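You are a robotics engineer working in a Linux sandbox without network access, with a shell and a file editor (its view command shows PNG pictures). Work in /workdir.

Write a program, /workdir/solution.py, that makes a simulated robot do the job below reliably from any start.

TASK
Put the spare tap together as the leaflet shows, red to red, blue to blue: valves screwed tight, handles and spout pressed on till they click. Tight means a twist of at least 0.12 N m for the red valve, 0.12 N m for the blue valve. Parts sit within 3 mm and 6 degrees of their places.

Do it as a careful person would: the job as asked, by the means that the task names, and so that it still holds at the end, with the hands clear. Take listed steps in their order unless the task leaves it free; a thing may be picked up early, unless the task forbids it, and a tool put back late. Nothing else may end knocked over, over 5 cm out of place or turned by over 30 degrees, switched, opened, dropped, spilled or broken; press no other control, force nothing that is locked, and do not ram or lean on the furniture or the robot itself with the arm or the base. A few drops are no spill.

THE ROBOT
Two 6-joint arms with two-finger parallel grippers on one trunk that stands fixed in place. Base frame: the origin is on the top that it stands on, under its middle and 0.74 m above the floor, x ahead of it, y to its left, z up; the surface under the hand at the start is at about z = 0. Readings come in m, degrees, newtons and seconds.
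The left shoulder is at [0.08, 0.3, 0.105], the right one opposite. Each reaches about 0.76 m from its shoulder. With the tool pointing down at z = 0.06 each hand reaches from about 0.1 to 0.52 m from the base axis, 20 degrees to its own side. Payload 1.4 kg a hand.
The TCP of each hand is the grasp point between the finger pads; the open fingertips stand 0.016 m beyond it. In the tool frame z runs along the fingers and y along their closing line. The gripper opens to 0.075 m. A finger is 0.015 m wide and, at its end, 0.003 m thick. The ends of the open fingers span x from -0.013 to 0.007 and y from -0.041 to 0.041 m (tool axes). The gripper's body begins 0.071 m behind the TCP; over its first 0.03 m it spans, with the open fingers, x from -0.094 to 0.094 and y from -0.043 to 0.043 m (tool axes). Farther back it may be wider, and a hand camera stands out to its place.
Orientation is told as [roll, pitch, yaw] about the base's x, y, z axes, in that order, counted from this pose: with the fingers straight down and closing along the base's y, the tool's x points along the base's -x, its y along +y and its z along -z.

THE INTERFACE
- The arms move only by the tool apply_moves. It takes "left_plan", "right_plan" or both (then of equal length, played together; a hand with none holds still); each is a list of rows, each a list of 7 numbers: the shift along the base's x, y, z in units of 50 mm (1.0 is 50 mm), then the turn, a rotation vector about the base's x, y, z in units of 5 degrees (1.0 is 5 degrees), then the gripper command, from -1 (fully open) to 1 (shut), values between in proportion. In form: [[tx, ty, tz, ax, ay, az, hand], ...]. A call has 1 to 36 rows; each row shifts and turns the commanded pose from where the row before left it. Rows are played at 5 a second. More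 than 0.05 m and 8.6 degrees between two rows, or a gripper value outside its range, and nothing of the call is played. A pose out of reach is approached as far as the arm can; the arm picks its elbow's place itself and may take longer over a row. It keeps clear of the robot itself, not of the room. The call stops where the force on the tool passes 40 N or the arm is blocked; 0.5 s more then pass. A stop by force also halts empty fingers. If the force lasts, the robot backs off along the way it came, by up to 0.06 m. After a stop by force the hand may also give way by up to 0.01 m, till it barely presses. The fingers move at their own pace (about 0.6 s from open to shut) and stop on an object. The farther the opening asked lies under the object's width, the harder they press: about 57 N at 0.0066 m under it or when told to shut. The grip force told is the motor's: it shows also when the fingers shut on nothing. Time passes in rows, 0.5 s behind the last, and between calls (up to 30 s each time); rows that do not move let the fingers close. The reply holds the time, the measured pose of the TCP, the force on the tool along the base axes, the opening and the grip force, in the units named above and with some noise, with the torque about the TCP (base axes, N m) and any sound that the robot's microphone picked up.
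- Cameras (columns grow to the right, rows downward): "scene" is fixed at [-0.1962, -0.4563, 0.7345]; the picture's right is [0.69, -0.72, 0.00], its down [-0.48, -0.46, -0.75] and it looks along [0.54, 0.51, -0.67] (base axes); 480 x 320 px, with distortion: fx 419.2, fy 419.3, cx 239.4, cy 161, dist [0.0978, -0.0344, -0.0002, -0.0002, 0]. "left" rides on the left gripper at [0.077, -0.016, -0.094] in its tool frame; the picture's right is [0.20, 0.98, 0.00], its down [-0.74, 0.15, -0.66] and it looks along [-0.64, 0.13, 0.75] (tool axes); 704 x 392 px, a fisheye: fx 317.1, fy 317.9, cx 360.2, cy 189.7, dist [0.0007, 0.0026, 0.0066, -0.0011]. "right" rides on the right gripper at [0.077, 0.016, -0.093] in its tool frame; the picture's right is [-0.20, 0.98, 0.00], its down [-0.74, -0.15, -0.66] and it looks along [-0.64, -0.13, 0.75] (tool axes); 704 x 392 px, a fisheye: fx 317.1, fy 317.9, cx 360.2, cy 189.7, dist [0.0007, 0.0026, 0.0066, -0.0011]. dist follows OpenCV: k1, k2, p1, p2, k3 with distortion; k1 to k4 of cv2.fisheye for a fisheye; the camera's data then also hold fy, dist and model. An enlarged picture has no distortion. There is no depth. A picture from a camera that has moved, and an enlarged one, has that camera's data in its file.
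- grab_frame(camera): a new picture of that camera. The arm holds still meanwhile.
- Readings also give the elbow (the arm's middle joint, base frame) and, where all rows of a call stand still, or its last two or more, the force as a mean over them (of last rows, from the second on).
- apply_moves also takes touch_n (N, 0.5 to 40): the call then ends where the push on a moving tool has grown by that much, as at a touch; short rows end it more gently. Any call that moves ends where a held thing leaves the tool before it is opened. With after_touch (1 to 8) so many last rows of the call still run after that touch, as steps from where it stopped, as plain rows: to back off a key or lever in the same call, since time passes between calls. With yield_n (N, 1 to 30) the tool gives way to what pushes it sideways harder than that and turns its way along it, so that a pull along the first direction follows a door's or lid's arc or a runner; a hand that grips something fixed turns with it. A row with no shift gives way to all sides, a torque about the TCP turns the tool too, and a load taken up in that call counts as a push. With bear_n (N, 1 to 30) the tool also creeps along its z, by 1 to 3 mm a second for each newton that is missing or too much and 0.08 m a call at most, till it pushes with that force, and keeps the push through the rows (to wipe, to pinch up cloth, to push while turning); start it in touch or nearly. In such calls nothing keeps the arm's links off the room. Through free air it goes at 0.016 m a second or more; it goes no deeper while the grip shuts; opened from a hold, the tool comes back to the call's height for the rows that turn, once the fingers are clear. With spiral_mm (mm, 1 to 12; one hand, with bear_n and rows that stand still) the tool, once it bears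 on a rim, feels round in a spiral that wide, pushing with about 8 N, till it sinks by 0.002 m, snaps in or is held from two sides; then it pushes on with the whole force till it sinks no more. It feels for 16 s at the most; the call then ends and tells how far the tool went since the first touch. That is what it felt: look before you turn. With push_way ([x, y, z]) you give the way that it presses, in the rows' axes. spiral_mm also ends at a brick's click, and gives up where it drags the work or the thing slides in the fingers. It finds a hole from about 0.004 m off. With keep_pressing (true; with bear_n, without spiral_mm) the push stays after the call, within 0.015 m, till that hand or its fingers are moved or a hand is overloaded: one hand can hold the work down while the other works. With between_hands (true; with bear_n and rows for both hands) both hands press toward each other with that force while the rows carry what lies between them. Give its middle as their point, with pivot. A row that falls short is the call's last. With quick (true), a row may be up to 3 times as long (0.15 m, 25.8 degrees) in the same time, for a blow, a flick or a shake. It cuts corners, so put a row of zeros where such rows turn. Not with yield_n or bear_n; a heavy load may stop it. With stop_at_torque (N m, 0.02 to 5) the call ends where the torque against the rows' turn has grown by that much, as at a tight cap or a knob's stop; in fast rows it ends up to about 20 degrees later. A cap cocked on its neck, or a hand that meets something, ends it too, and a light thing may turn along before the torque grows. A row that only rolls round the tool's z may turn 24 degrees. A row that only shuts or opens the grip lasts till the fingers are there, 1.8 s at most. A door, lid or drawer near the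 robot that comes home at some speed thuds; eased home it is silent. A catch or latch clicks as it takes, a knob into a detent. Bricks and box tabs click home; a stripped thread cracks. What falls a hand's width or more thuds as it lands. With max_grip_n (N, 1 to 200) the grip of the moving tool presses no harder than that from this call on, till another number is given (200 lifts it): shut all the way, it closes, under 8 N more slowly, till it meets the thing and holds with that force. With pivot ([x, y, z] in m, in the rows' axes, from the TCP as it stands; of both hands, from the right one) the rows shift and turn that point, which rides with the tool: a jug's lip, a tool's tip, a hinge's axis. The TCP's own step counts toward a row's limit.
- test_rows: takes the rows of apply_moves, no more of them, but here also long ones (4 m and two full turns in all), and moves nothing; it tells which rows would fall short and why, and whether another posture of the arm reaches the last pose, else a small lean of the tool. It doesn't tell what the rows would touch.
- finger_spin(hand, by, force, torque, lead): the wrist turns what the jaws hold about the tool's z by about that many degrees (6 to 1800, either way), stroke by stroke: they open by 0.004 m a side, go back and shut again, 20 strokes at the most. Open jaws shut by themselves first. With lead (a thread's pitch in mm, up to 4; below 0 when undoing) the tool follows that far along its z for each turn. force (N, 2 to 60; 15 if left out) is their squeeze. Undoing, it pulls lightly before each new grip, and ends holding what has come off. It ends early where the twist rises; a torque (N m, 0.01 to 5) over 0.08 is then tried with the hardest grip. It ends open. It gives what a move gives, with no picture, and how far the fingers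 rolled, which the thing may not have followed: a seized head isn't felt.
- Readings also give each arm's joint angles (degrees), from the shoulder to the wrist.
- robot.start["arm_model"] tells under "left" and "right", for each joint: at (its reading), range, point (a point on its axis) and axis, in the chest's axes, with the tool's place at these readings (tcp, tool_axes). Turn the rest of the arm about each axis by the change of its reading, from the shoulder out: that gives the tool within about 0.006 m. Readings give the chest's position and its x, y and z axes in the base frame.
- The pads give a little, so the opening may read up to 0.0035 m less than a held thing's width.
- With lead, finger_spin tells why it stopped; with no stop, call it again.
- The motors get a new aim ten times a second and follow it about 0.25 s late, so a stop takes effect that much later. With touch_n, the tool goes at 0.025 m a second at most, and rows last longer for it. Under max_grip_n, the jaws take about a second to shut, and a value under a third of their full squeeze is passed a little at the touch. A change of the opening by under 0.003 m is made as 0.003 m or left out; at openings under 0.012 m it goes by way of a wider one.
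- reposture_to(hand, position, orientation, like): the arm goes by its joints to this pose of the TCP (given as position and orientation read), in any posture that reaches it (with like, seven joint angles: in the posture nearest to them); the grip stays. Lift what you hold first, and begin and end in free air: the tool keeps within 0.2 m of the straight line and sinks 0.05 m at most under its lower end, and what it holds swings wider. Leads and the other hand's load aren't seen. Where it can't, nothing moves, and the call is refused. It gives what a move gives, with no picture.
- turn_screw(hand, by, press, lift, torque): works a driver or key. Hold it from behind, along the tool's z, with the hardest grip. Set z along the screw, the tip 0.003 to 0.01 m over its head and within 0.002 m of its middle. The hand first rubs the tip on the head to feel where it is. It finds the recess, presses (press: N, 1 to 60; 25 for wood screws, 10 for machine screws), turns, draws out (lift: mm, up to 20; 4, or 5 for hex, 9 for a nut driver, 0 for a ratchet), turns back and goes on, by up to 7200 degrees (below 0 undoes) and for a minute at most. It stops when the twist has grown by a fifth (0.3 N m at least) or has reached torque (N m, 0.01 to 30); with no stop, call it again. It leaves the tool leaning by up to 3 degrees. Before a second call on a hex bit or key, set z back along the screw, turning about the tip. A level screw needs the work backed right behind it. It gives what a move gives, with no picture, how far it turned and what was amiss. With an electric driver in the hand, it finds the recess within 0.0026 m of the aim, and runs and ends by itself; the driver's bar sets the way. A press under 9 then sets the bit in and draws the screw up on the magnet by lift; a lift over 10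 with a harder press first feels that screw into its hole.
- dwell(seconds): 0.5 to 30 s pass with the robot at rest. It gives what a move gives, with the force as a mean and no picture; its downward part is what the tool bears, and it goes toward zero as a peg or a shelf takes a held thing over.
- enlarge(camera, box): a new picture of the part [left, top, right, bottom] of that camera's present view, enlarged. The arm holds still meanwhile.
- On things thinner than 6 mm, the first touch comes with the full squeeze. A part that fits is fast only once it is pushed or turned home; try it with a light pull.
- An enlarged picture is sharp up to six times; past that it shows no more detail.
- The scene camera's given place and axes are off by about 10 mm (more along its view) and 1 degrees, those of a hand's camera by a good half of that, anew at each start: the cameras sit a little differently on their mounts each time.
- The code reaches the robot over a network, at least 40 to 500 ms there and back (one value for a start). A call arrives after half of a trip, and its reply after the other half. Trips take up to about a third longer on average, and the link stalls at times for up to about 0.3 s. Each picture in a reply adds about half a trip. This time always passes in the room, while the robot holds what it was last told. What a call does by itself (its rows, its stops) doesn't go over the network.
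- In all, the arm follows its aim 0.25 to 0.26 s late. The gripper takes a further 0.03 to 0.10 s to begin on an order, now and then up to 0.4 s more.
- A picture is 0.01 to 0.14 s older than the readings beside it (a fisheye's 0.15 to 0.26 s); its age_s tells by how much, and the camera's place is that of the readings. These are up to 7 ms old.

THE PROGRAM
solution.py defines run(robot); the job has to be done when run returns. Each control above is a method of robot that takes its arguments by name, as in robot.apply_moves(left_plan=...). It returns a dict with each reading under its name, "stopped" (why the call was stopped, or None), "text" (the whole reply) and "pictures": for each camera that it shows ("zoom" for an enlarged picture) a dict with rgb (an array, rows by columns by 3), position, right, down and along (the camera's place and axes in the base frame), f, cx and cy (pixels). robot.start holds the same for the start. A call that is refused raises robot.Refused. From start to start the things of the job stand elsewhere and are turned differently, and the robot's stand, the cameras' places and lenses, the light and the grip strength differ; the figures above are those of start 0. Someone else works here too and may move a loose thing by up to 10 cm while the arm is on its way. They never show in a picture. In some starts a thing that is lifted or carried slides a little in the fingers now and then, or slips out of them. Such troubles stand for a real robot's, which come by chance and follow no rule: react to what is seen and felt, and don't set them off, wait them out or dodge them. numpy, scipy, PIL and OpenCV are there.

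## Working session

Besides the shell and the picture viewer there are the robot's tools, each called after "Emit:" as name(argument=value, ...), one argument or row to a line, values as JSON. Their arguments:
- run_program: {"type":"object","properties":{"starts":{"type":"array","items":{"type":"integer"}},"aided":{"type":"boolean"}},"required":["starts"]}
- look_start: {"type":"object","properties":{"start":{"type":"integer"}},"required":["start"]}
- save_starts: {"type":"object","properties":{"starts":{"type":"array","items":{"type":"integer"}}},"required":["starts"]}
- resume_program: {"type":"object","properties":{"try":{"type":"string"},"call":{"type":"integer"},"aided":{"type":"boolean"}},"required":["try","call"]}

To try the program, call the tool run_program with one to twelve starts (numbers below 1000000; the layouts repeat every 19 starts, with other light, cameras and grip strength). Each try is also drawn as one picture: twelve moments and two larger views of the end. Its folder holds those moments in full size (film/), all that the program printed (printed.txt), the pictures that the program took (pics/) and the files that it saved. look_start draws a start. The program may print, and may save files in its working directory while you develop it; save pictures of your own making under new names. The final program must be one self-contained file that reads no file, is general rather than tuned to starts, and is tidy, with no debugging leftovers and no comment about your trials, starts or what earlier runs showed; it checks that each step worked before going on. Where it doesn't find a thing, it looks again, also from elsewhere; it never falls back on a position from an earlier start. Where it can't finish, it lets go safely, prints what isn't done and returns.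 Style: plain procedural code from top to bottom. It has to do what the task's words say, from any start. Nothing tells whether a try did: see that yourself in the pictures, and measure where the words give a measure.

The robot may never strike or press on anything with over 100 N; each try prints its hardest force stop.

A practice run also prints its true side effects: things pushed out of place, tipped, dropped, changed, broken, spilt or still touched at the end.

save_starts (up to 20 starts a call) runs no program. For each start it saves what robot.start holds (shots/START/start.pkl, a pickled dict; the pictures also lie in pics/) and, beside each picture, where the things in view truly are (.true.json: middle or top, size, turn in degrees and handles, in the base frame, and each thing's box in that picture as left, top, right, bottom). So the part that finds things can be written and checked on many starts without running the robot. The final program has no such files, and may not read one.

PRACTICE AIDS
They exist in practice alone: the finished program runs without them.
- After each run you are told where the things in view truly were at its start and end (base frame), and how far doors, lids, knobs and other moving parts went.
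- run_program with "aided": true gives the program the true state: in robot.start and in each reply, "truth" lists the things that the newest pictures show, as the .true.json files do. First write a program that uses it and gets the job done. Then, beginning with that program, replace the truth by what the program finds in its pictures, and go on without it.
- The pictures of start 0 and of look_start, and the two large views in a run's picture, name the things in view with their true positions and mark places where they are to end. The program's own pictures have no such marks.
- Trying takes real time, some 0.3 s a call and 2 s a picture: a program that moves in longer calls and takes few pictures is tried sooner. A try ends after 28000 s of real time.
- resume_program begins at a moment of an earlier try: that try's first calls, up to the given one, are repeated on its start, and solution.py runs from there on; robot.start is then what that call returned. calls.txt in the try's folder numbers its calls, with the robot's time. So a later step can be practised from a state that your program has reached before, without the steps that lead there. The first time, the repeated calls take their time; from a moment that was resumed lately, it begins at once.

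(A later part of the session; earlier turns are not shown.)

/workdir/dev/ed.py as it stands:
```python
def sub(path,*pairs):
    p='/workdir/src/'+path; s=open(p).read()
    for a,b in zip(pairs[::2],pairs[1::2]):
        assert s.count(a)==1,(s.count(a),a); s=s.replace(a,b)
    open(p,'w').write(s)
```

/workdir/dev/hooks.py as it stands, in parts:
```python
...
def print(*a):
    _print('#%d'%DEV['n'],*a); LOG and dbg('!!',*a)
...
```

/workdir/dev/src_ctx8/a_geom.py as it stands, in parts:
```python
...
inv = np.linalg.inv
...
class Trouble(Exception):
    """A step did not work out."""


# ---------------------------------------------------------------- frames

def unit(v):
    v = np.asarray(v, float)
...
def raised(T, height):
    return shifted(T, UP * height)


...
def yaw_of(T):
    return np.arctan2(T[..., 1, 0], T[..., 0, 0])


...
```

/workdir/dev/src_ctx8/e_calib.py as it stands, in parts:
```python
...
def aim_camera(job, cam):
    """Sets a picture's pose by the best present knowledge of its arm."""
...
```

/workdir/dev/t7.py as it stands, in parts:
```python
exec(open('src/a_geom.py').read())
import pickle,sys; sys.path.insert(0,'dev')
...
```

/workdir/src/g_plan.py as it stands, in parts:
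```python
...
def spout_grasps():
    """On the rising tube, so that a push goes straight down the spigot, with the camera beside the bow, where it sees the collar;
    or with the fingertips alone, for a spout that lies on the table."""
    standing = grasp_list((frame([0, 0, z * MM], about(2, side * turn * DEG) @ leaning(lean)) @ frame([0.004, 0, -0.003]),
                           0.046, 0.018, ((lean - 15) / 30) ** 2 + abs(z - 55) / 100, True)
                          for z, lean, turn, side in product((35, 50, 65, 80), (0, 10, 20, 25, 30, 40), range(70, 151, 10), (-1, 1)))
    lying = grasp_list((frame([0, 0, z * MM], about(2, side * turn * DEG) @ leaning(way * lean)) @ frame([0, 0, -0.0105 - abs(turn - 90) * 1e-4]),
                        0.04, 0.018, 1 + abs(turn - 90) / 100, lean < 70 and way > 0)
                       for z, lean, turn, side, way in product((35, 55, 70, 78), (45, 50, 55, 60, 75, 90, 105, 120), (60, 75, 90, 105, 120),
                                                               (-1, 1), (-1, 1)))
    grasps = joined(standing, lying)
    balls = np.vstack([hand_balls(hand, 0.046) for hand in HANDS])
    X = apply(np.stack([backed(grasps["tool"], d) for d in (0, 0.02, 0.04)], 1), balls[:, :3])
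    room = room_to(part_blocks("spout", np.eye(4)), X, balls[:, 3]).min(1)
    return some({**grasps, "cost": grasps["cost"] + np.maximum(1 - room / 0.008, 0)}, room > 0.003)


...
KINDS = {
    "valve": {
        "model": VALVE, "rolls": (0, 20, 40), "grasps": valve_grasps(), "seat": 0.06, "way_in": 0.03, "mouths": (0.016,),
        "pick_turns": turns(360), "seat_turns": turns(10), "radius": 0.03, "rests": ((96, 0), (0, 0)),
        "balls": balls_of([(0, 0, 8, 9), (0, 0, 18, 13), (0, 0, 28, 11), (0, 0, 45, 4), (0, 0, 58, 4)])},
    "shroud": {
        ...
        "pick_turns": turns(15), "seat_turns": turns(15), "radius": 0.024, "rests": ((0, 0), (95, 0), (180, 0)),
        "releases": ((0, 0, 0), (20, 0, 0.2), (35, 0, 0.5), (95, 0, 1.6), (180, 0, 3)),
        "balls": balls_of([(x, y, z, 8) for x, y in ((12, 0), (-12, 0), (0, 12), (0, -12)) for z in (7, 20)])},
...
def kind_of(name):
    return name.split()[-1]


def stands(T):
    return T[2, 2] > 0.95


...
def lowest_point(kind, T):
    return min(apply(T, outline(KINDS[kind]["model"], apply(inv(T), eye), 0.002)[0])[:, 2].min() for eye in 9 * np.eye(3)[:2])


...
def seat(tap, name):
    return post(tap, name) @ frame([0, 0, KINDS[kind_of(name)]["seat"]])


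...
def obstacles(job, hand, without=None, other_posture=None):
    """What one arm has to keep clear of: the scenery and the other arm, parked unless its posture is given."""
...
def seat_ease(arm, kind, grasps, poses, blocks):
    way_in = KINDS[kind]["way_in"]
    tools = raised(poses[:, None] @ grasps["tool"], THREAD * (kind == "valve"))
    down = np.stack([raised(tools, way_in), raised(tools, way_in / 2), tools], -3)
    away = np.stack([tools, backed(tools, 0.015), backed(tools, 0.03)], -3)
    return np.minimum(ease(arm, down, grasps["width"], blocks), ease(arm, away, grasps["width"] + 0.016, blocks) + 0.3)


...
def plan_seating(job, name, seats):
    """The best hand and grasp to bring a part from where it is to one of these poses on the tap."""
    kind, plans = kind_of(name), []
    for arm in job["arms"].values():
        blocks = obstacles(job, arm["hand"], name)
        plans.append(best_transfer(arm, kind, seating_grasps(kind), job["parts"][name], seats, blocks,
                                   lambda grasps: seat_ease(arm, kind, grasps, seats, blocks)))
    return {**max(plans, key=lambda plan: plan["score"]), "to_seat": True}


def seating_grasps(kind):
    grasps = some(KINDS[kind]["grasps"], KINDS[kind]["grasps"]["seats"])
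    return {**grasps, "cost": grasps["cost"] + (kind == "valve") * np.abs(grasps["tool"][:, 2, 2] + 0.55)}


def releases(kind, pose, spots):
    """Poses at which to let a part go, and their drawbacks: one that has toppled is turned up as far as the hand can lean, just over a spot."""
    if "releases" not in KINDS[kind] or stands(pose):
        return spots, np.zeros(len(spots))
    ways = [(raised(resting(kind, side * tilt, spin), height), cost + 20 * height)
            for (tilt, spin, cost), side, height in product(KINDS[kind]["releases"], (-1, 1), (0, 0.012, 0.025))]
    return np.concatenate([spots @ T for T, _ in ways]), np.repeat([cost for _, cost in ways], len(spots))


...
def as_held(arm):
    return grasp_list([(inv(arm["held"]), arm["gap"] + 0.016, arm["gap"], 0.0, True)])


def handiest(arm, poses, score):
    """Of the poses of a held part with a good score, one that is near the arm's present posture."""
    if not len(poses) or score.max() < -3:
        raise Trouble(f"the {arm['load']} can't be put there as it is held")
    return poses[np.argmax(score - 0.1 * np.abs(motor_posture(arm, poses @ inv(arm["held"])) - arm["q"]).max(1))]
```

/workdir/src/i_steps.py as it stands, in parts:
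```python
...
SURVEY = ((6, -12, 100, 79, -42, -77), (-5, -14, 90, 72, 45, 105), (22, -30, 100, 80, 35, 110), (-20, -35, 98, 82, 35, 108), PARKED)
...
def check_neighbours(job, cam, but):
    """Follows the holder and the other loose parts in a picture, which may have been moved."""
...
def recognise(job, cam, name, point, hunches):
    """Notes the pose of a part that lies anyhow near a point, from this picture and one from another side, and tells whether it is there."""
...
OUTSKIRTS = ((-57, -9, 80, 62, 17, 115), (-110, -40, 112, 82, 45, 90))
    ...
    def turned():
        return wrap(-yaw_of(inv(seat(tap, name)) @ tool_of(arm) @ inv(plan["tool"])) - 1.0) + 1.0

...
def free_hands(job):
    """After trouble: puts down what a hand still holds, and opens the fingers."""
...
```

```bash
cd /workdir; sed -n 251,700p src/i_steps.py
```

```text
    line = np.vstack([np.linspace([0, 0, -0.018], [0, 0, 0.07], 9), SPOUT_LINE[1:]]) - MIDDLES["spout"][:3, 3]
    ways, spigot, count = unit(np.gradient(line, axis=0)), np.where(np.arange(len(line)) < 2, 1, -1), 12000
    fields = [cv2.GaussianBlur(np.dstack([edge_field(cam, 1.0), tint(cam, "brass")]), (0, 0), 4) for cam in cams]
    for tilt, spin in KINDS["spout"]["rests"]:
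        R = about(2, CHANCE.random(count) * 2 * np.pi) @ resting("spout", tilt, spin)[:3, :3]
        middles = np.tile(point, (count, 1))
        for spread in (1, 0.5, 0.35, 0.25, 0.17, 0.12, 0.08):
            R = rot(CHANCE.normal(size=(count, 3)) * 22 * DEG * spread) @ R
            middles = middles + CHANCE.normal(size=(count, 3)) * 0.035 * spread
            low = apply(frame(middles, R), line)[..., 2].min(1) - 0.01
            middles[:, 2] += np.clip(low, -0.004, 0.03 * (spread < 1)) - low
            score, T = 0, frame(middles, R)
            for cam, field in zip(cams, fields):
                uv, n = with_normals(cam, T, line, ways)
                xx, xy, brass = np.moveaxis(sample(field, uv), -1, 0)
                agreement = xx * (n[..., 0] ** 2 - n[..., 1] ** 2) + xy * 2 * n[..., 0] * n[..., 1] + brass * spigot
                score += np.where(shows(cam, uv), agreement, 0.15).mean(1)
            best = np.argsort(-score)[:int(300 * spread)]
            R, middles = np.resize(R[best], R.shape), np.resize(middles[best], middles.shape)
        yield from T[best[:4]] @ inv(MIDDLES["spout"])


def likeliest(job, cams, zooms, name, guesses):
    """Fits a part to pictures from each of these poses; gives the best fit's quality and pose."""
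    kind, found = kind_of(name), []
    views, zooms = ([screened(job, cam, name) for cam in some_cams] for some_cams in (cams, zooms))
    for T in guesses:
        axes, tilt = frame(middle_of(name, T)), (8 if kind == "spout" else 3) * DEG
        model = placed(KINDS[kind]["model"], inv(axes) @ T)
        fitted = fit(views, model, axes, [0.006] * 3 + [tilt, tilt, 8 * DEG], (7, 5, 3.5, 2.5))[0]
        quality = np.mean([fit([zoom], model, fitted, [0.002] * 3 + [DEG] * 3, (7, 5, 3.5, 2.5, 1.5))[1] for zoom in zooms])
        found.append((quality, spun_as(kind, fitted @ inv(axes) @ T, T)))
    quality, T = max(found, key=lambda pair: pair[0])
    show(zooms[0], KINDS[kind]["model"], T, quality, T, T)
    dbg("likeliest", name, np.round(sorted(q for q, _ in found)[::-1][:12], 2), middle_of(name, T) / MM, T[2, :3])
    return quality * all(has_its_colour(cam, name, T) for cam in cams), T


def recognise(job, cam, name, point, hunches):
    """Notes the pose of a part that lies anyhow near a point, from this picture and one from another side, and tells whether it is there."""
    kind = kind_of(name)
    round_about = [box((0, 0, 0), [0.9 * KINDS[kind]["radius"] / MM] * 3)], frame(point)
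    zoom = look_closer(job, cam, *round_about)
    second = hover(job, name, point, [cam["T"][:3, 3]])
    cams, zooms = [aim_camera(job, cam), second], [aim_camera(job, zoom), look_closer(job, second, *round_about)]
    guesses = spout_guesses(cams, point) if kind == "spout" else (T for cam in cams for T in resting_guesses(job, cam, name, point))
    quality, T = likeliest(job, cams, zooms, name, hunches + list(guesses))
    if quality > 0.44:
        job["parts"][name] = raised(T, -lowest_point(kind, T)) if lowest_point(kind, T) < 0.003 else T
        job["fallen"].discard(name)
        check_neighbours(job, second, name)
    return quality > 0.44


def found_near(job, cam, name, point):
    """Notes where a part is if it is near a point, as it was last seen or in any other way, and tells whether it is."""
    kind = kind_of(name)
    near = 0.04 + KINDS[kind]["radius"]
    hunches = [T for T in last_seen_or_leads(job, cam, name) if norm(middle_of(name, T) - point) < near]
    if hunches and name not in job["fallen"]:
        best = max(hunches, key=lambda T: match(job, cam, name, T, measuring_axes(name, T), LEEWAY[kind], 24, KINDS[kind]["rolls"])[1])
        if measure_loose(job, cam, name, best, 1.5):
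            check_neighbours(job, cam, name)
            return True
    centres = [middle_of(name, T) for T in hunches if T[2, 3] > 0.05] + busy_places(job, [cam], name)
    centres = sorted(centres, key=lambda p: norm(p - point))[:1] + [middle_of(name, T) for T in hunches[1:]]
    centres = [p for p in centres if norm(p - point) < near]
    return bool(centres) and recognise(job, cam, name, centres[0], hunches)


def locate(job, name):
    """Finds a part from close by: where it was last seen, near there, or wherever a new survey shows something."""
    def likely_places(cams, count):
        for p in [middle_of(name, T) for T in leads(job, cams, name)] + busy_places(job, cams, name)[:count]:
            if all(norm((p - other)[:2]) > 0.025 for other in searched + places):
                places.append(p)

    places = [middle_of(name, job["parts"][name])] if name in job["parts"] else []
    searched, rounds = [], [SURVEY, OUTSKIRTS]
    for _ in range(16):
        while rounds and not places:
            likely_places(look_round(job, rounds.pop(0)), 5)
        if not places:
            break
        searched.append(places.pop(0))
        try:
            cam = hover(job, name, searched[-1])
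            if found_near(job, cam, name, searched[-1]):
                return
            likely_places([cam], 2 * (len(searched) < 3))
        except Trouble as trouble:
            searched.pop()
            print(f"{name}: {trouble}")
    raise Trouble(f"the {name} is nowhere to be seen")


OUTSKIRTS = ((-57, -9, 80, 62, 17, 115), (-110, -40, 112, 82, 45, 90))


# ---------------------------------------------------------------- taking a part and putting it down

def grip(job, name, plan):
    """Comes up to a part, looking at it on the way, and shuts the fingers on it."""
    arm = make_way(job, plan["hand"])
    grasp = inv(job["parts"][name]) @ plan["start"] @ plan["tool"]
    stand_off = backed(job["parts"][name] @ grasp, STAND_OFF)
    arm["failed"].append(job["parts"][name] @ grasp)
    set_opening(job, arm, plan["opening"])
    travel(job, arm, motor_posture(arm, stand_off))
    try:
        for distance in (0.018, 0.0):
            if not measure_loose(job, look(job, arm), name, job["parts"][name]):
                raise Trouble(f"the {name} isn't where it was")
            settle_at(job, arm, backed(job["parts"][name] @ grasp, distance))
        set_opening(job, arm, 0.0, max_grip_n=200)
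        dbg("gap", arm["gap"], plan["width"], arm["force"])
        if abs(arm["gap"] - plan["width"]) > min(0.0065, plan["width"] / 2):
            raise Trouble(f"the fingers missed the {name}")
    except Trouble:
        set_opening(job, arm, plan["opening"])
        glide(job, arm, stand_off, rest=2)
        raise
    arm.update(load=name, held=inv(plan["tool"]), failed=[])
    return arm


def lift(job, arm, height):
    glide(job, arm, raised(tool_of(arm), height), 0.3, 2)
    measure_held(job, arm, look(job, arm))


def holder_rise(job, cam, hole, height):
    """How far the holder has come up with the spout, which is lifted out of its hole by that height."""
    view, body = screened(job, cam, "holder"), frame([0.07, 0, -0.027])
    fits = [refit(view, HOLDER, T @ body, T, (3, 3, 3, 2, 2, 5), 12)
            for T in (hole @ frame([0, 0, rise], about(1, rise / 0.17)) for rise in np.linspace(0, height, 4))]
    dbg("holder rise", [(round(f[1], 2), round((f[0] @ inv(body))[2, 3] / MM - 27)) for f in fits])
    rises = [((T @ inv(body))[2, 3] - 0.027, quality) for T, quality, _ in fits]
    return max(rises, key=lambda pair: pair[1] + 0.08 * (pair[0] < 0.008))[0]


def draw_out(job, arm):
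    """Eases the spout out of its hole, leaning toward the holder's far end: else the holder jams on the spigot and comes along."""
    measure_held(job, arm, look(job, arm))
    spout = tool_of(arm) @ arm["held"]
    along = np.arctan2(*(job["things"]["holder"] - spout)[1::-1, 3])
    hole = flat(*apply(spout, [0, 0, -0.008])[:2], along, 0.027)
    upright = frame([0, 0, 0.008]) @ inv(hole) @ flat(*hole[:2, 3], yaw_of(spout), spout[2, 3]) @ inv(arm["held"])
    height = 0.0
    for sideways in (0, 2, -2, 3.5, -3.5, 0):
        leaning_tool = hole @ frame([0, 0, -0.008], about(0, sideways * DEG) @ about(1, 2.5 * DEG)) @ upright
        rise = 0.0
        while rise < 0.008:
            if height > 0.03:
                return
            for step in np.arange(0, 0.0181, 0.003):
                glide(job, arm, raised(leaning_tool, height + step), 0.2, 2)
            height += step
            rise = holder_rise(job, look(job, arm), hole, height)
        height = max(height - rise, 0)
        glide(job, arm, raised(leaning_tool, height), 0.2, 2)
    let_go(job, arm, spout)
    raise Trouble("the spout sticks in its holder")


def let_go(job, arm, pose):
    job["parts"][arm["load"]], arm["load"] = pose, None
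    set_opening(job, arm, arm["gap"] + 0.016)
    glide(job, arm, backed(tool_of(arm), 0.035), 0.3, 2)


def put_down(job, arm, pose):
    """Sets the held part down, or lets it go just over the table where it is to tip onto its feet."""
    name = arm["load"]
    spigot = 0.023 * (name == "spout" and stands(pose))
    tips = "releases" in KINDS[kind_of(name)] and (pose[2, 2] < 0.99 or pose[2, 3] > 0.005)
    travel(job, arm, motor_posture(arm, raised(pose, 0.035) @ inv(arm["held"])))
    seen = sees_held(job, arm, look(job, arm))
    if arm["gap"] < 0.003:
        raise Trouble(f"the {name} has slipped from the fingers")
    if seen or tips:
        settle_at(job, arm, raised(pose, 0.002 if tips else spigot + 0.007) @ inv(arm["held"]), 0.002)
    if tips:
        job["fallen"].add(name)
    else:
        press(job, arm, 2, int(height_over(arm, pose) / 0.003) + 7)
    if spigot and height_over(arm, pose) > 0.012:
        press(job, arm, 4, 10, spiral_mm=6)
    dbg("put down", untwist(inv(pose) @ tool_of(arm) @ arm["held"]) * SC)
    let_go(job, arm, pose)


def turn_in_holder(job, arm, pose):
    spout = tool_of(arm) @ arm["held"]
    turned = spout @ flat(0, 0, np.linspace(0, wrap(yaw_of(pose) - yaw_of(spout)), 30))
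    follow(job, arm, turned @ inv(arm["held"]), 0.5, 1)
    let_go(job, arm, turned[-1])


# ---------------------------------------------------------------- putting a part on the tap

def tap_in(job, cam):
    """The tap as this picture shows it or, where too little of it shows, as the earlier ones did."""
    tap = sight_tap(job, cam)
    return job["tap"] if tap is None else tap


def line_up(job, arm, place, height):
    """Brings the held part to a height over its place on the tap, and gives that place as the hand's camera sees it."""
    for _ in range(6):
        cam = look(job, arm)
        seen = tap_in(job, cam) @ place
        measure_held(job, arm, cam)
        miss = untwist(inv(raised(seen, height)) @ tool_of(arm) @ arm["held"])
        dbg("miss", miss * SC)
        if norm(miss[:2]) < 0.0009 and abs(miss[2]) < 0.002 and norm(miss[3:]) < 2 * DEG:
            return seen
        if norm(miss[:2]) > 0.003 and miss[2] < 0.004:
            settle_at(job, arm, raised(seen, height + 0.006) @ inv(arm["held"]), 0.002)
        settle_at(job, arm, raised(seen, height) @ inv(arm["held"]))
    if norm(miss[:2]) > 0.002 or norm(miss[3:]) > 4 * DEG:
        raise Trouble(f"the {arm['load']} can't be lined up with its place")
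    return seen


def height_over(arm, place):
    dbg("   at", untwist(inv(place) @ tool_of(arm) @ arm["held"]) * SC)
    return (tool_of(arm) @ arm["held"] - place)[2, 3]


def clicks(job, arm):
    """Pushes straight down harder and harder till the held part is heard to click home, then eases off."""
    pushed, heard = 0, False
    while not heard and pushed < 40 and arm["force"][2] < 27:
        reply = bear_down(job, arm, 3)
        dbg("   push", pushed + 3, arm["force"], reply[arm["hand"] + "_torque"])
        pushed = 0 if reply["stopped"] else pushed + 3
        heard = any(sound in line for line in reply["text"].splitlines() if "heard" in line for sound in ("snap", "click"))
        if reply["stopped"]:
            break
    bear_down(job, arm, -pushed)
    dbg("   eased", arm["force"])
    return heard


def sinks(job, arm, seen):
    """Lets the held part down onto its place, feeling for the way in if need be, and tells whether it has gone in."""
    rim = KINDS[kind_of(arm["load"])]["mouths"][-1] - 0.005
    press(job, arm, 4, 16)
    if height_over(arm, seen) > rim:
        press(job, arm, 8, 10, spiral_mm=4)
    if arm["gap"] < 0.003:
        raise Trouble(f"the {arm['load']} has slipped from the fingers")
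    return height_over(arm, seen) < rim


def finish_seating(job, arm, place):
    name = arm["load"]
    if name == "spout" and not stands(job["parts"][name]):
        return let_go(job, arm, raised(job["tap"] @ place, 0.003))
    if kind_of(name) in ("handle", "spout"):
        cam = look(job, arm)
        seen = tap_in(job, cam) @ place
        measure_held(job, arm, cam)
        T = tool_of(arm) @ arm["held"]
        dbg("   sunk", untwist(inv(seen) @ T) * SC)
        glide(job, arm, T @ flat(0, 0, -yaw_of(inv(seen) @ T)) @ inv(arm["held"]), 0.3, 2)
        if clicks(job, arm):
            job["clicked"].add(name)
    job["on_tap"].add(name)
    let_go(job, arm, raised(job["tap"] @ place, THREAD * (kind_of(name) == "valve")))


def put_on(job, arm):
    name = arm["load"]
    kind = kind_of(name)
    for _ in range(3):
        seats = seats_for(job, name)
        pose = handiest(arm, seats, seat_ease(arm, kind, as_held(arm), seats, obstacles(job, arm["hand"], name))[:, 0])
        place = inv(job["tap"]) @ pose
        travel(job, arm, motor_posture(arm, raised(pose, KINDS[kind]["way_in"] + 0.004) @ inv(arm["held"])))
        for mouth in KINDS[kind]["mouths"]:
            seen = line_up(job, arm, place, mouth + 0.0035)
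        mark(job, "lined_" + name.replace(" ", "_"), hand=arm["hand"], seen=seen, place=place)
        if sinks(job, arm, seen):
            return finish_seating(job, arm, place)
        lift(job, arm, KINDS[kind]["way_in"] + 0.004 - height_over(arm, seen))
    raise Trouble(f"the {name} doesn't go onto its place")


def off_its_seat(job, cam, name):
    """How far a part on the tap is from its seat: shift and turn in the seat's axes."""
    tap, seats = tap_in(job, cam), seat(job["tap"], name) @ KINDS[kind_of(name)]["seat_turns"]
    place = tap @ inv(job["tap"]) @ min(seats, key=lambda T: abs(yaw_of(inv(T) @ job["parts"][name])))
    for height in (0, 0.008):
        T = measure(job, cam, name, raised(place, height), raised(place, height), (2, 2, 4, 2, 2, 12), 12)
        if T is not None:
            dbg("seat", name, untwist(inv(place) @ T) * SC)
            job["parts"][name] = job["tap"] @ inv(tap) @ T
            return untwist(inv(place) @ T)
    job["on_tap"].discard(name)
    raise Trouble(f"the {name} isn't on the tap")


TIGHT = 0.35


def screw_tight(job, name):
    """Turns a valve down stroke by stroke with a light grip, then with a hard one till the wrist bears the twist."""
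    plan = plan_strokes(job, name)
    dbg({k: v for k, v in plan.items() if k != "tool"}, plan["tool"][:3, 2])
    arm = make_way(job, plan["hand"])
    tap, left, twist_borne = job["tap"], THREAD, 0.0

    def tool(turn, height):
        return seat(tap, name) @ flat(0, 0, -np.asarray(turn), height) @ plan["tool"]

    def turned():
        return wrap(-yaw_of(inv(seat(tap, name)) @ tool_of(arm) @ inv(plan["tool"])) - 1.0) + 1.0

    def roll(to, sink, pace, **options):
        return follow(job, arm, tool(np.linspace(turned(), to, 40), np.linspace(left, left - sink, 40)), pace, **options)

    set_opening(job, arm, 0.05)
    travel(job, arm, motor_posture(arm, tool(0, left) @ frame(plan["way"])))
    for _ in range(2):
        cam = look(job, arm)
        tap = tap_in(job, cam)
        settle_at(job, arm, tool(0, left), 0.001)
    for _ in range(int(1.7 * THREAD / PITCH * 2 * np.pi / plan["span"])):
        set_opening(job, arm, 0.0, max_grip_n=18)
        if not 0.018 < arm["gap"] < 0.03:
            break
        reply = roll(plan["span"], 0.001, 1.0, stop_at_torque=0.12)
        left = max(left - PITCH * turned() / (2 * np.pi), 0)
        dbg("stroke", arm["gap"], round(turned() / DEG), round(left / MM, 1), arm["force"])
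        if reply["stopped"]:
            set_opening(job, arm, 0.0, max_grip_n=200)
            while twist_borne < TIGHT and turned() < plan["span"] + SPARE_TURN - 5 * DEG:
                twist_borne = roll(turned() + 3 * DEG, 0, 0.5, rest=2)[arm["hand"] + "_torque"][2]
                dbg("twist", twist_borne, arm["gap"], round(turned() / DEG), arm["force"])
        set_opening(job, arm, 0.04)
        roll(0, 0, 1.0)
        if twist_borne >= TIGHT:
            break
        settle_at(job, arm, tool(0, left), 0.0015)
    set_opening(job, arm, 0.05)
    glide(job, arm, tool(0, THREAD) @ frame(plan["way"]), 0.3, 2)
    off = off_its_seat(job, look(job, arm), name)
    job["parts"][name] = seat(job["tap"], name)
    if twist_borne < TIGHT or off[2] > 0.0025:
        raise Trouble(f"the {name} isn't tight yet")


def sits_right(job, name):
    kind = kind_of(name)
    cam = hover(job, name, middle_of(name, job["parts"][name]))
    off = off_its_seat(job, cam, name)
    down = abs(off[2]) < 0.003 if kind == "shroud" else name in job["clicked"] and abs(off[2]) < 0.007
    return down and np.abs(off[:2]).max() < 0.005 and np.abs(off[3:]).max() < 4.5 * DEG


# ---------------------------------------------------------------- the job

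def note_slip(job, arm):
    """A part that has left the fingers is looked for under the hand: on its seat, or on the table."""
    name, arm["load"] = arm["load"], None
    T, place = tool_of(arm) @ arm["held"], seat(job["tap"], name)
    if norm((T - place)[:2, 3]) < 0.02:
        job["parts"][name] = flat(*place[:2, 3], yaw_of(T), place[2, 3] + 0.005)
    else:
        job["parts"][name] = shifted(job["parts"][name], (T - job["parts"][name])[:3, 3] * [1, 1, 0])
    job["fallen"].add(name)


def free_hands(job):
    """After trouble: puts down what a hand still holds, and opens the fingers."""
    for arm in job["arms"].values():
        if arm["load"] is not None and arm["gap"] < 0.003:
            note_slip(job, arm)
        if arm["load"] is not None:
            name = arm["load"]
            spots, costs = releases(kind_of(name), job["parts"][name], free_spots(job, name))
            score = pick_ease(arm, as_held(arm), spots, obstacles(job, arm["hand"], name), -0.006)[:, 0]
            put_down(job, arm, handiest(arm, spots, score - np.minimum(costs, 2.5)))


def bring(job, name):
    """Brings a part onto the tap, by way of other spots if it has to."""
    for _ in range(6):
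        locate(job, name)
        T, kind = job["parts"][name], kind_of(name)
        if kind == "valve" and stands(T) and apart(T, seat(job["tap"], name)) < 0.012:
            return job["on_tap"].add(name)
        plan = plan_transfer(job, name)
        dbg(name, {k: v for k, v in plan.items() if np.ndim(v) == 0}, plan["tool"][2, :3], plan["end"][:3, 3])
        arm = grip(job, name, plan)
        if name == "spout" and stands(T) and not plan["to_seat"]:
            turn_in_holder(job, arm, plan["end"])
            continue
        if name == "spout" and stands(T) and T[2, 3] < 0.05:
            draw_out(job, arm)
            lift(job, arm, 0.0)
        else:
            lift(job, arm, KINDS[kind]["way_in"] if stands(T) and T[2, 3] > 0.05 else LIFT)
        if plan["to_seat"]:
            put_on(job, arm)
        else:
            put_down(job, arm, plan["end"])
        if name in job["on_tap"]:
            return
    raise Trouble(f"no spot suits the {name}")


def fit_part(job, name):
    """Tries till a part is on the tap as it should be, and tells whether it is."""
    for _ in range(8):
        try:
            free_hands(job)
            if name not in job["on_tap"]:
                bring(job, name)
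            mark(job, "on_" + name.replace(" ", "_"))
            if kind_of(name) == "valve":
                screw_tight(job, name)
                return True
            if sits_right(job, name):
                return True
            job["on_tap"].discard(name)
            job["clicked"].discard(name)
            print(f"{name}: it doesn't sit right yet")
        except Trouble as trouble:
            print(f"{name}: {trouble}")
    return False


ORDER = [f"{colour} {kind}" for kind in ("valve", "shroud", "handle") for colour in COLOURS] + ["spout"]
```

```bash
cd /workdir; cp -r src dev/src_ctx9; cat dev/ed.py dev/final.sh dev/build.sh dev/hooks.py dev/exp11.py dev/exp6.py; cat dev/t18.py
```

```text
def sub(path,*pairs):
    p='/workdir/src/'+path; s=open(p).read()
    for a,b in zip(pairs[::2],pairs[1::2]):
        assert s.count(a)==1,(s.count(a),a); s=s.replace(a,b)
    open(p,'w').write(s)
#!/bin/bash
# the final solution.py: src without the development lines
cd /workdir; cat src/*.py | grep -v -E '^\s*(show|mark|dbg)\(' | cat -s > /tmp/fin.py
python3 - <<'P'
import re
s=open('/tmp/fin.py').read()
s=re.sub(r'\n+(?=def |class |# -{20})','\n\n\n',s)
s=re.sub(r'(?m)^(# -{20}.*)\n+',r'\1\n\n',s)
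s=re.sub(r'(?m)^(def .*\n(?:(?:    .*)?\n)*?    .*\n)\n(?=[A-Z#])',r'\1\n\n',s)
open('/workdir/solution.py','w').write(s)
P
python3 -c "import solution"; python3 -m pyflakes solution.py 2>/dev/null; wc solution.py
#!/bin/bash
# build.sh exp.py [state.pkl]
cd /workdir; cat src/*.py $1 dev/hooks.py > solution.py
if [ -n "$2" ]; then python3 -c "
import base64,zlib,sys
print('BLOB=',repr(base64.b64encode(zlib.compress(open('$2','rb').read())).decode()))" >> solution.py; fi
python3 -c "import solution"
# ---- development hooks
import pickle,time,os
np.set_printoptions(precision=2,suppress=True,linewidth=200)
SC=np.array([1e3]*3+[1/DEG]*3); DEV={'n':0,'k':0,'cams':[],'t':0,'states':{}}
_call=call
def call(job,control,**a):
    DEV['job']=job
    r=_call(job,control,**a); DEV['n']+=1; DEV['t']=r.get('time',DEV['t']); DEV['last']=r
    if r.get('truth'): DEV['truth']=r['truth']
    if control not in('grab_frame','enlarge'):
        txt=' '.join(l for l in r['text'].split('\n') if 'stops so far' not in l and not l.startswith(('left_','right_','chest','time','left joints allow','right joints allow'))).replace('; the commanded pose is now the measured one','')
        if txt.strip() or 'bear_n' in a:
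            h=a.get('hand') or ('left' if 'left_plan' in a else 'right')
            dbg('   #%d %s %s F %s gap %s | %s'%(DEV['n'],h,{k:v for k,v in a.items() if not k.endswith('_plan') and k!='push_way'},r.get(h+'_wrist_force'),r.get(h+'_finger_gap'),txt[:400]))
    return r
LOG=open('log.txt','w') if __name__!='solution' else None
_print=print
def dbg(*a):
    _print(*a,file=LOG,flush=True) if LOG else _print(*a)
def print(*a):
    _print('#%d'%DEV['n'],*a); LOG and dbg('!!',*a)
np.set_printoptions(legacy='1.25')
def model_name(m):
    return next((n for n in('TAP','VALVE','SHROUD','HANDLE','SPOUT','HOLDER') if globals()[n] is m),'other').lower()
def show(cam,model,T,quality,T0,axes):
    im=cam['rgb'][:,:,::-1].copy(); n=model_name(model)
    im=np.clip(im*(110/max(np.median(im),40))**.6,0,255).astype(np.uint8)
    X,D=edges_in(cam,model,T,4)
    for u in project(cam,apply(T,X)): cv2.circle(im,(int(round(u[0])),int(round(u[1]))),0,(0,255,0),-1)
    DEV['k']+=1; cv2.imwrite('d%03d_%03d_%s.jpg'%(DEV['k'],DEV['n'],n),im,[cv2.IMWRITE_JPEG_QUALITY,93])
    dbg('   d%03d fit %s q=%.2f n=%d moved'%(DEV['k'],n,quality if np.ndim(quality)==0 else -1,len(X)),(untwist(inv(axes)@T@inv(T0)@axes)*SC).round(1))
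    DEV['cams'].append(dict(name=n,k=DEV['k'],T=T,T0=T0,axes=axes,q=quality,cam={k:cam[k] for k in('rgb','f','c','fisheye','dist','hand','q','slack','gap','T','tool','cast','screen') if k in cam}))
def mark(job,tag,**extra):
    """saves the state so that resume_program can go on from here"""
    dbg('== mark',tag,'call',DEV['n'],'t',DEV['t'])
    pickle.dump(({k:v for k,v in job.items() if k!='robot'},extra,DEV['n']),open('state_%s.pkl'%tag,'wb'))
def restore(robot,blob):
    import base64,zlib
    job,extra,n=pickle.loads(zlib.decompress(base64.b64decode(blob))); job['robot']=robot; DEV['n']=n; note_readings(job,robot.start); DEV['job']=job
    return job,extra
def dev_save():
    job=DEV['job']; pickle.dump(({k:v for k,v in job.items() if k!='robot'},DEV['cams'][-150:]),open('dev.pkl','wb'))
_run=run
def run(robot):
    try: _run(robot)
    finally: dev_save()


def toss(job,name,tilt,rng,on_board=False):
    kind=kind_of(name); locate(job,name); plans=[]; p0=middle_of(name,job['parts'][name])
    for z in (.05,.07,.1,.14):
        spots=free_spots(job,'red shroud'); d=norm(spots[:,:2,3]-p0[:2],axis=1); spots=spots[d<=max(.13,np.sort(d)[60])]; spots=spots[rng.choice(len(spots),40)]
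        if on_board: spots=job['tap']@flat(rng.choice([-.035,.035],40),rng.uniform(-.05,.05,40),rng.uniform(0,6.3,40),.03)
        spots=raised(spots,z+.04*(kind=='spout'))@frame(R=about(0 if kind=='spout' else 1,tilt*DEG)@about(2,-45*DEG*(kind=='handle')))@inv(MIDDLES[kind])
        for hand,arm in job['arms'].items():
            blocks=obstacles(job,hand,name)
            plans.append(best_transfer(arm,kind,KINDS[kind]['grasps'],job['parts'][name],spots,blocks,lambda g:ease(arm,(spots[:,None]@g['tool'])[...,None,:,:],g['opening'],blocks)))
        plan=max(plans,key=lambda p:p['score'])
        if plan['score']>-.5: break
    dbg('toss',name,tilt,z,plan['score'])
    if plan['score']<-3: return
    arm=grip(job,name,plan)
    if name=='spout': draw_out(job,arm)
    lift(job,arm,LIFT)
    travel(job,arm,motor_posture(arm,plan['end']@plan['tool']))
    set_opening(job,arm,OPEN); note_slip(job,arm); print('tossed',name,tilt,on_board)
    glide(job,arm,raised(backed(tool_of(arm),.03),.03))
def run(robot):
    if 'BLOB' in globals():
        job,x=restore(robot,BLOB); todo=x['todo']; skip=True
    else:
        job=new_job(robot); survey(job); skip=False
        rng=np.random.default_rng(int(abs(job['tap'][1,3])*1e5)); t=[(95,150),(150,60),(60,150),(150,95)][rng.integers(4)]
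        todo=[('spout',rng.choice([-60,60])),('red valve',20),('red shroud',t[0]),('red handle',rng.choice([65,150,150,110])),('blue shroud',t[1])]
    rng=np.random.default_rng(int(abs(job['tap'][1,3])*1e5)+len(todo))
    for k,(name,tilt) in enumerate(todo):
        try:
            if not skip: toss(job,name,tilt,rng,on_board=name!='spout' and rng.random()<(.6 if 'valve' in name else .25))
        except Trouble as e: print('toss',name,e)
        skip=False
        mark(job,'tossed_'+name.replace(' ','_'),todo=todo[k:])
        print(name,'fitted' if fit_part(job,name) else 'NOT FITTED')
    clear_hands(job)


def run(robot):
    if 'BLOB' in globals():
        job,x=restore(robot,BLOB); job.setdefault('fallen',set())
        for a in job['arms'].values(): a.setdefault('failed',[])
    else:
        job=new_job(robot); survey(job); job['done']=[]
        dbg({k:(T[:3,3]*1e3).round() for k,T in job['parts'].items()})
    for name in ORDER:
        if name not in job['done']:
            mark(job,name.replace(' ','_'))
            if not fit_part(job,name): print('NOT DONE',name); break
            job['done'].append(name)
    clear_hands(job)
    print('DONE',len(job['done']))
exec(open('dev/env.py').read())
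def true_job(s):
    job,cams,tr=pickle.load(open(f'/workdir/v/survey{s}.pkl','rb')); job['parts']={}; job['things']={}
    d={t['name']:t for t in tr}; P=lambda t,o=0:flat(*t['centre'][:2],(t['yaw']+o)*DEG)
    for a in job['arms'].values(): a['errors'][0]=0; a['q']=np.array([-58,-38,103,82,24,111])*DEG*([1]*6 if a['hand']=='right' else [-1,1,1,1,-1,-1])
    return job
def seen_job(s):
    import os
    f=f'v/seen{s}.pkl'
    if os.path.exists(f):
        j=pickle.load(open(f,'rb'))
        for a in j['arms'].values(): a['failed']=[]
        return j
    job,cams,tr=survey(s); job['things']=th={}; job['parts']=p={}
    th['leaflet']=find_leaflet(cams)
    for c in cams: mark_taken(job,c)
    T=find_board(job,cams,HOLDER)
    if T is not None: th['holder']=T; p['spout']=find_spout(cams,T)[0]
    T=find_board(job,cams,FILTER_BLOCK); th['kit']=flat(*T[:2,3],wrap(yaw_of(T),np.pi))
    for k in('valve','handle','shroud'):
        for i,f_ in enumerate(agreed(job,cams,k)[:2]): p[(f_['colour'] or COLOURS[i])+' '+k]=f_['T']
    for a in job['arms'].values(): a['q']=np.array([-58,-38,103,82,24,111])*DEG*([1]*6 if a['hand']=='right' else [-1,1,1,1,-1,-1])
    pickle.dump(job,open(f,'wb')); return job
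if __name__=='__main__':
  for s in map(int,sys.argv[1:]) if sys.argv[1:] else sorted(SURVEYS):
    job=seen_job(s); o=[]; t0=time.time()
    for n in [c+' '+k for k in('valve','shroud','handle') for c in COLOURS]+['spout']:
        if n not in job['parts']: o.append('missing'); continue
        txt=''
        for it in range(3):
            try: p=plan_transfer(job,n)
            except Trouble: txt+='FAIL'; break
            G=p['tool']; txt+='%s%+.0f%s:%.1f'%(p['hand'][0].upper(),np.arccos(-G[2,2])/DEG*np.sign(G[2,0]),'w%.0f/%.0f'%(p['width']*1e3,p['opening']*1e3) if 'valve' in n else 'z%.0f'%(G[2,3]*1e3) if n=='spout' else '',p['score'])+('' if p['to_seat'] else '>')
            job['parts'][n]=p['end']
            if p['to_seat']: break
        job['parts'][n]=seat(job['tap'],n); o.append(txt)
    print(s,' | '.join(o),'%.0fs'%(time.time()-t0),flush=True)
```

```bash
cd /workdir; cat > /tmp/e1.py <<'EOF'
exec(open('dev/ed.py').read())
sub('a_geom.py',
'''    """A step did not work out."""
''','''    """A step did not work out."""


class Lost(Trouble):
    """A part was searched for everywhere in vain."""
''')
sub('g_plan.py',
'''0.046, 0.018, ((lean - 15) / 30) ** 2 + abs(z - 55) / 100, True)''',
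'''0.046, 0.018, ((lean - 15) / 30) ** 2 + abs(z - 55) / 100 + max(turn - 120, 0) / 60, True)''',
'''(35, 0, 0.5), (95, 0, 1.6), (180, 0, 3)),''','''(35, 0, 0.5), (88, 0, 1.5), (95, 0, 1.6), (104, 0, 1.9), (180, 0, 3)),''',
'''cost + 20 * height)
            for (tilt, spin, cost), side, height in product(KINDS[kind]["releases"], (-1, 1), (0, 0.012, 0.025))]''',
'''cost + 45 * height)
            for (tilt, spin, cost), side, height in product(KINDS[kind]["releases"], (-1, 1), (0, 0.005, 0.012, 0.025))]''',
'''                                   lambda grasps: seat_ease(arm, kind, grasps, seats, blocks)))''',
'''                                   lambda grasps: seat_ease(arm, kind, grasps, seats, blocks) - turn_to_go(job, name, seats)[:, None]))''',
'''def seating_grasps(kind):''',
'''def turn_to_go(job, name, seats):
    """The drawback of standing the spout in its socket so that it has yet to be turned."""
    return (name == "spout") * np.abs(yaw_of(inv(seat(job["tap"], name)) @ seats)) / 4


def seating_grasps(kind):''')
sub('i_steps.py',
'''        pose = handiest(arm, seats, seat_ease(arm, kind, as_held(arm), seats, obstacles(job, arm["hand"], name))[:, 0])''',
'''        score = seat_ease(arm, kind, as_held(arm), seats, obstacles(job, arm["hand"], name))[:, 0]
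        pose = handiest(arm, seats, score - turn_to_go(job, name, seats))''',
'''    rim = KINDS[kind_of(arm["load"])]["mouths"][-1] - 0.005
''','''    name = arm["load"]
    rim = 0.008 if name == "spout" and not stands(job["parts"][name]) else KINDS[kind_of(name)]["mouths"][-1] - 0.005
''',
'''        raise Trouble(f"the {arm['load']} has slipped from the fingers")
    return height_over''','''        raise Trouble(f"the {name} has slipped from the fingers")
    return height_over''',
'''raised(pose, 0.002 if tips else spigot + 0.007) @ inv(arm["held"]), 0.002)''','''raised(pose, 0.001 if tips else spigot + 0.007) @ inv(arm["held"]), 0.0015)''',
# recognition with a falling threshold
'''    """Notes the pose of a part that lies anyhow near a point, from this picture and one from another side, and tells whether it is there."""''',
'''    """How surely a part lies anyhow near a point, and its pose, from this picture and one from another side."""''',
'''    if quality > 0.44:
        job["parts"][name] = raised(T, -lowest_point(kind, T)) if lowest_point(kind, T) < 0.003 else T
        job["fallen"].discard(name)
        check_neighbours(job, second, name)
    return quality > 0.44
''','''    return quality, raised(T, -lowest_point(kind, T)) if lowest_point(kind, T) < 0.003 else T
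''',
'''def found_near(job, cam, name, point):
    """Notes where a part is if it is near a point, as it was last seen or in any other way, and tells whether it is."""''',
'''def search_near(job, cam, name, point):
    """How surely a part is near a point, as it was last seen or in any other way, and its pose."""''',
'''            check_neighbours(job, cam, name)
            return True
''','''            return 1.0, job["parts"][name]
''',
'''    return bool(centres) and recognise(job, cam, name, centres[0], hunches)''',
'''    return recognise(job, cam, name, centres[0], hunches) if centres else (0.0, None)''',
'''    """Finds a part from close by: where it was last seen, near there, or wherever a new survey shows something."""''',
'''    """Finds a part from close by: where it was last seen, near there, or wherever a new survey shows something.

    The more places have been searched, the less clear the best sighting so far has to be."""''',
'''    searched, rounds = [], [SURVEY, OUTSKIRTS]
''','''    searched, rounds, best = [], [SURVEY, OUTSKIRTS], (0.0, None)
''',
'''            if found_near(job, cam, name, searched[-1]):
                return
''','''            best = max(best, search_near(job, cam, name, searched[-1]), key=lambda sighting: sighting[0])
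            if best[0] > max(0.46 - 0.025 * len(searched), 0.34):
                job["parts"][name] = best[1]
                job["fallen"].discard(name)
                return check_neighbours(job, aim_camera(job, cam), name)
''',
'''    raise Trouble(f"the {name} is nowhere to be seen")''','''    raise Lost(f"the {name} is nowhere to be seen")''',
'''    for _ in range(8):
        try:
            free_hands(job)''','''    tries_left = 8
    while tries_left > 0:
        tries_left -= 1
        try:
            free_hands(job)''',
'''        except Trouble as trouble:
            print(f"{name}: {trouble}")
    return False''','''        except Trouble as trouble:
            tries_left -= 3 * isinstance(trouble, Lost)
            print(f"{name}: {trouble}")
    return False''')
EOF
python3 /tmp/e1.py && grep -n "found_near" src/*.py dev/exp11.py; dev/final.sh; python3 dev/t18.py 0 1 2 4 2>&1 | tail
```

```text
  2325  15222 111478 solution.py
0 R-96w62/74:1.0>R-65w22/44:1.9 | R+65w22/44:1.4 | L+0:1.5 | L+10:1.5 | L-10:1.9 | L-10:1.9 | R+20z54:1.9 4s
1 L+55w22/44:1.4 | R+70w7/15:0.4>R-65w22/44:1.9 | L+0:1.6 | L+35:0.4 | L-10:1.9 | L-10:1.9 | R+20z54:1.9 7s
2 L-70w22/44:1.6 | L+120w19/27:0.8>R-70w22/44:1.8 | L-10:1.4 | L+10:1.5 | L-10:1.9 | missing | L+20z69:0.8>L+25z39:1.1 6s
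4 R-80w22/44:1.2 | R-130w19/33:0.9>R-65w22/44:1.9 | L+0:1.5 | L+10:1.5 | L+10:1.8 | L-10:1.9 | R+20z54:1.4>L+20z54:1.7 7s
```

Emit:
run_program(
  starts=[38,39],
)

```text
start 38: the program ran to its end; ended at 1035 s after 530 calls; force stops 0; side effects: none; picture: runs/033_start38/film.png
truly, at the start (base frame, m): valve shroud middle [0.446, 0.367, 0.014], turned -143.0 degrees; valve shroud middle [0.411, 0.191, 0.014], turned 81.0 degrees; red valve middle [0.221, -0.228, 0.013], turned -122.0 degrees; red cross handle middle [0.32, 0.27, 0.014], turned 7.0 degrees; blue valve middle [0.437, -0.203, 0.011], turned 145.0 degrees; blue cross handle middle [0.306, 0.413, 0.014], turned 96.0 degrees; swan spout middle [0.289, -0.157, 0.089], turned -84.0 degrees; valve holder middle [0.352, -0.221, 0.014], turned -80.0 degrees; tap leaflet middle [0.578, 0.098, 0.133], turned -91.0 degrees; filter spout middle [0.387, 0.548, 0.085], turned -30.0 degrees; hose connector middle [0.32, 0.58, 0.036], turned -90.0 degrees; spout holder middle [0.36, 0.58, 0.013], turned -90.0 degrees; flow knob middle [0.23, 0.58, 0.011], turned -90.0 degrees; filter housing middle [0.425, 0.685, 0.051], turned -90.0 degrees; filter housing middle [0.33, 0.685, 0.051], turned -90.0 degrees; filter housing middle [0.235, 0.685, 0.051], turned -90.0 degrees
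truly, at the end (base frame, m): valve shroud middle [0.291, 0.002, 0.09], turned -141.0 degrees; valve shroud middle [0.29, 0.158, 0.09], turned 112.0 degrees; red cross handle middle [0.29, 0.158, 0.12], turned 1.0 degrees; blue cross handle middle [0.29, 0.002, 0.12], turned 0.0 degrees; swan spout middle [0.241, 0.08, 0.145], turned -91.0 degrees; filter spout middle [0.387, 0.548, 0.085], turned -30.0 degrees; hose connector middle [0.32, 0.58, 0.036], turned -90.0 degrees; flow knob middle [0.23, 0.58, 0.011], turned -90.0 degrees; valve holder middle [0.353, -0.221, 0.014], turned -80.0 degrees; spout holder middle [0.36, 0.58, 0.013], turned -90.0 degrees; filter housing middle [0.235, 0.685, 0.051], turned -90.0 degrees; filter housing middle [0.33, 0.685, 0.051], turned -90.0 degrees; filter housing middle [0.425, 0.685, 0.051], turned -90.0 degrees
blue shroud: the blue shroud has slipped from the fingers
the tap is put together

start 39: the program ran to its end; ended at 1400 s after 638 calls; force stops 1, the hardest at 44 N; side effects: none; picture: runs/033_start39/film.png
truly, at the start (base frame, m): valve shroud middle [0.229, 0.424, 0.014], turned 11.0 degrees; red valve middle [0.389, -0.229, 0.013], turned 84.0 degrees; red cross handle middle [0.071, 0.148, 0.014], turned -144.0 degrees; blue valve middle [0.228, -0.217, 0.011], turned -5.0 degrees; blue cross handle middle [0.3, 0.31, 0.014], turned -42.0 degrees; swan spout middle [0.234, -0.157, 0.089], turned -88.0 degrees; valve holder middle [0.293, -0.225, 0.014], turned -84.0 degrees; filter spout middle [0.337, 0.498, 0.085], turned -30.0 degrees; spout holder middle [0.31, 0.53, 0.013], turned -90.0 degrees; hose connector middle [0.27, 0.53, 0.036], turned -90.0 degrees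; tap leaflet middle [0.539, 0.025, 0.133], turned -90.0 degrees; flow knob middle [0.18, 0.53, 0.011], turned -90.0 degrees; filter housing middle [0.375, 0.635, 0.051], turned -90.0 degrees; filter housing middle [0.28, 0.635, 0.051], turned -90.0 degrees; filter housing middle [0.185, 0.635, 0.051], turned -90.0 degrees
truly, at the end (base frame, m): valve shroud middle [0.241, -0.048, 0.09], turned -15.0 degrees; valve shroud middle [0.241, 0.108, 0.09], turned -47.0 degrees; red cross handle middle [0.24, 0.108, 0.12], turned 1.0 degrees; blue cross handle middle [0.24, -0.048, 0.12], turned 180.0 degrees; swan spout middle [0.191, 0.03, 0.145], turned -90.0 degrees; filter spout middle [0.337, 0.498, 0.085], turned -30.0 degrees; hose connector middle [0.27, 0.53, 0.036], turned -90.0 degrees; spout holder middle [0.31, 0.53, 0.013], turned -90.0 degrees; flow knob middle [0.18, 0.53, 0.011], turned -90.0 degrees; valve holder middle [0.293, -0.225, 0.014], turned -84.0 degrees; filter housing middle [0.28, 0.635, 0.051], turned -90.0 degrees; filter housing middle [0.185, 0.635, 0.051], turned -90.0 degrees; filter housing middle [0.375, 0.635, 0.051], turned -90.0 degrees
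blue shroud: the left hand met something
blue shroud: no hand can get at the blue shroud
blue shroud: no hand can get at the blue shroud
blue shroud: the blue shroud can't be lined up with its place
the tap is put together
```

View /workdir/runs/033_start39/film.png

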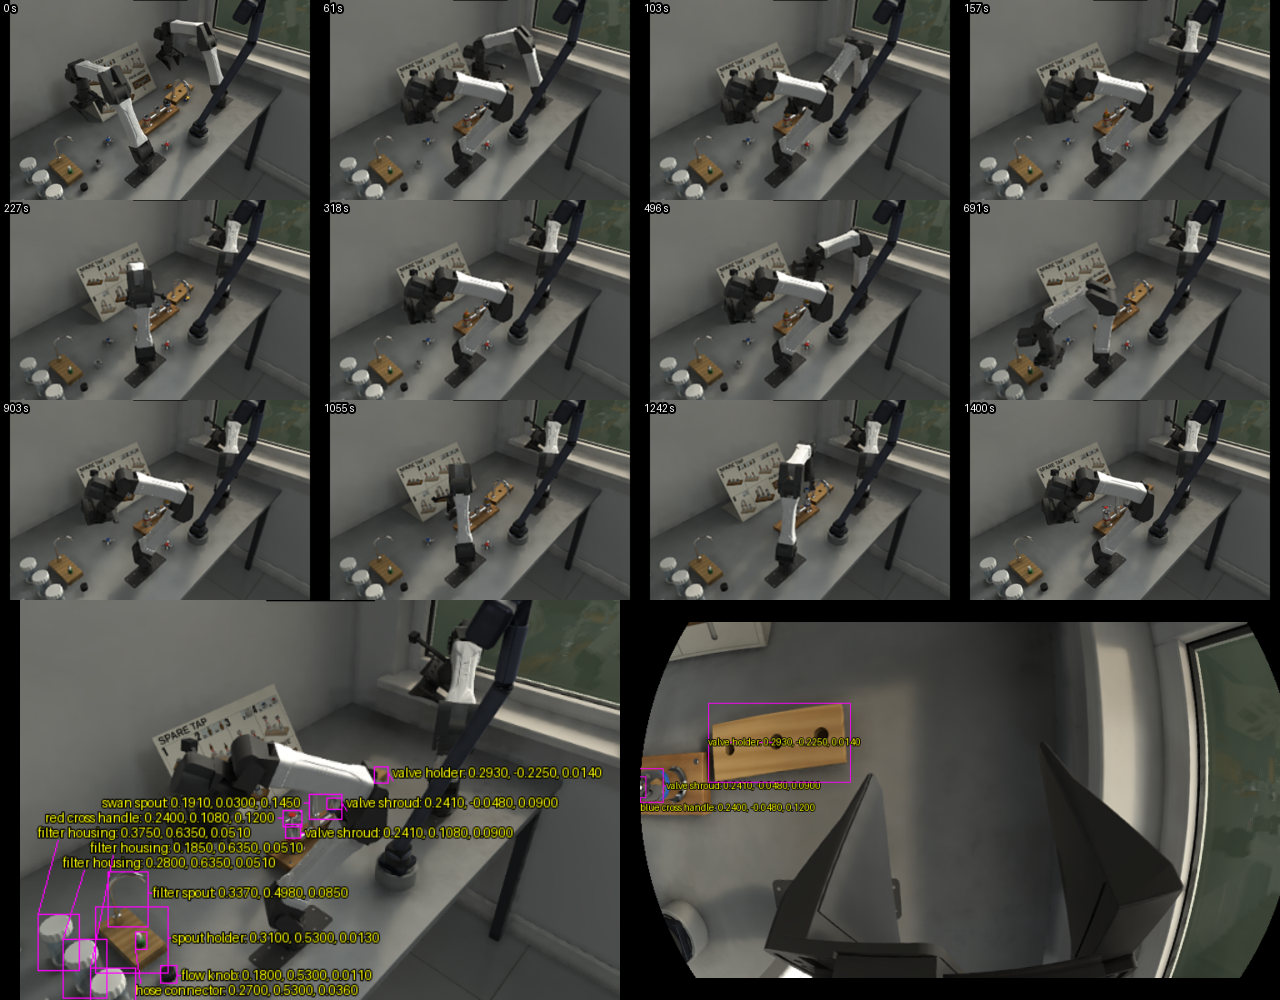

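```bash
cd /workdir; cp solution.py dev/best_033.py; ls runs/033_start39 | head; wc -l runs/033_start39/calls.txt; grep -n -i -E "stop|forc" runs/033_start39/calls.txt | cut -c1-200 | head -40; sed -n 1,5p runs/033_start39/calls.txt | cut -c1-200
```

```text
calls.txt
film
film.png
pics
printed.txt
solution.py
638 runs/033_start39/calls.txt
1 1.7 s apply_moves
2 5.5 s apply_moves
3 5.9 s grab_frame
4 6.5 s grab_frame
5 13.0 s apply_moves
```

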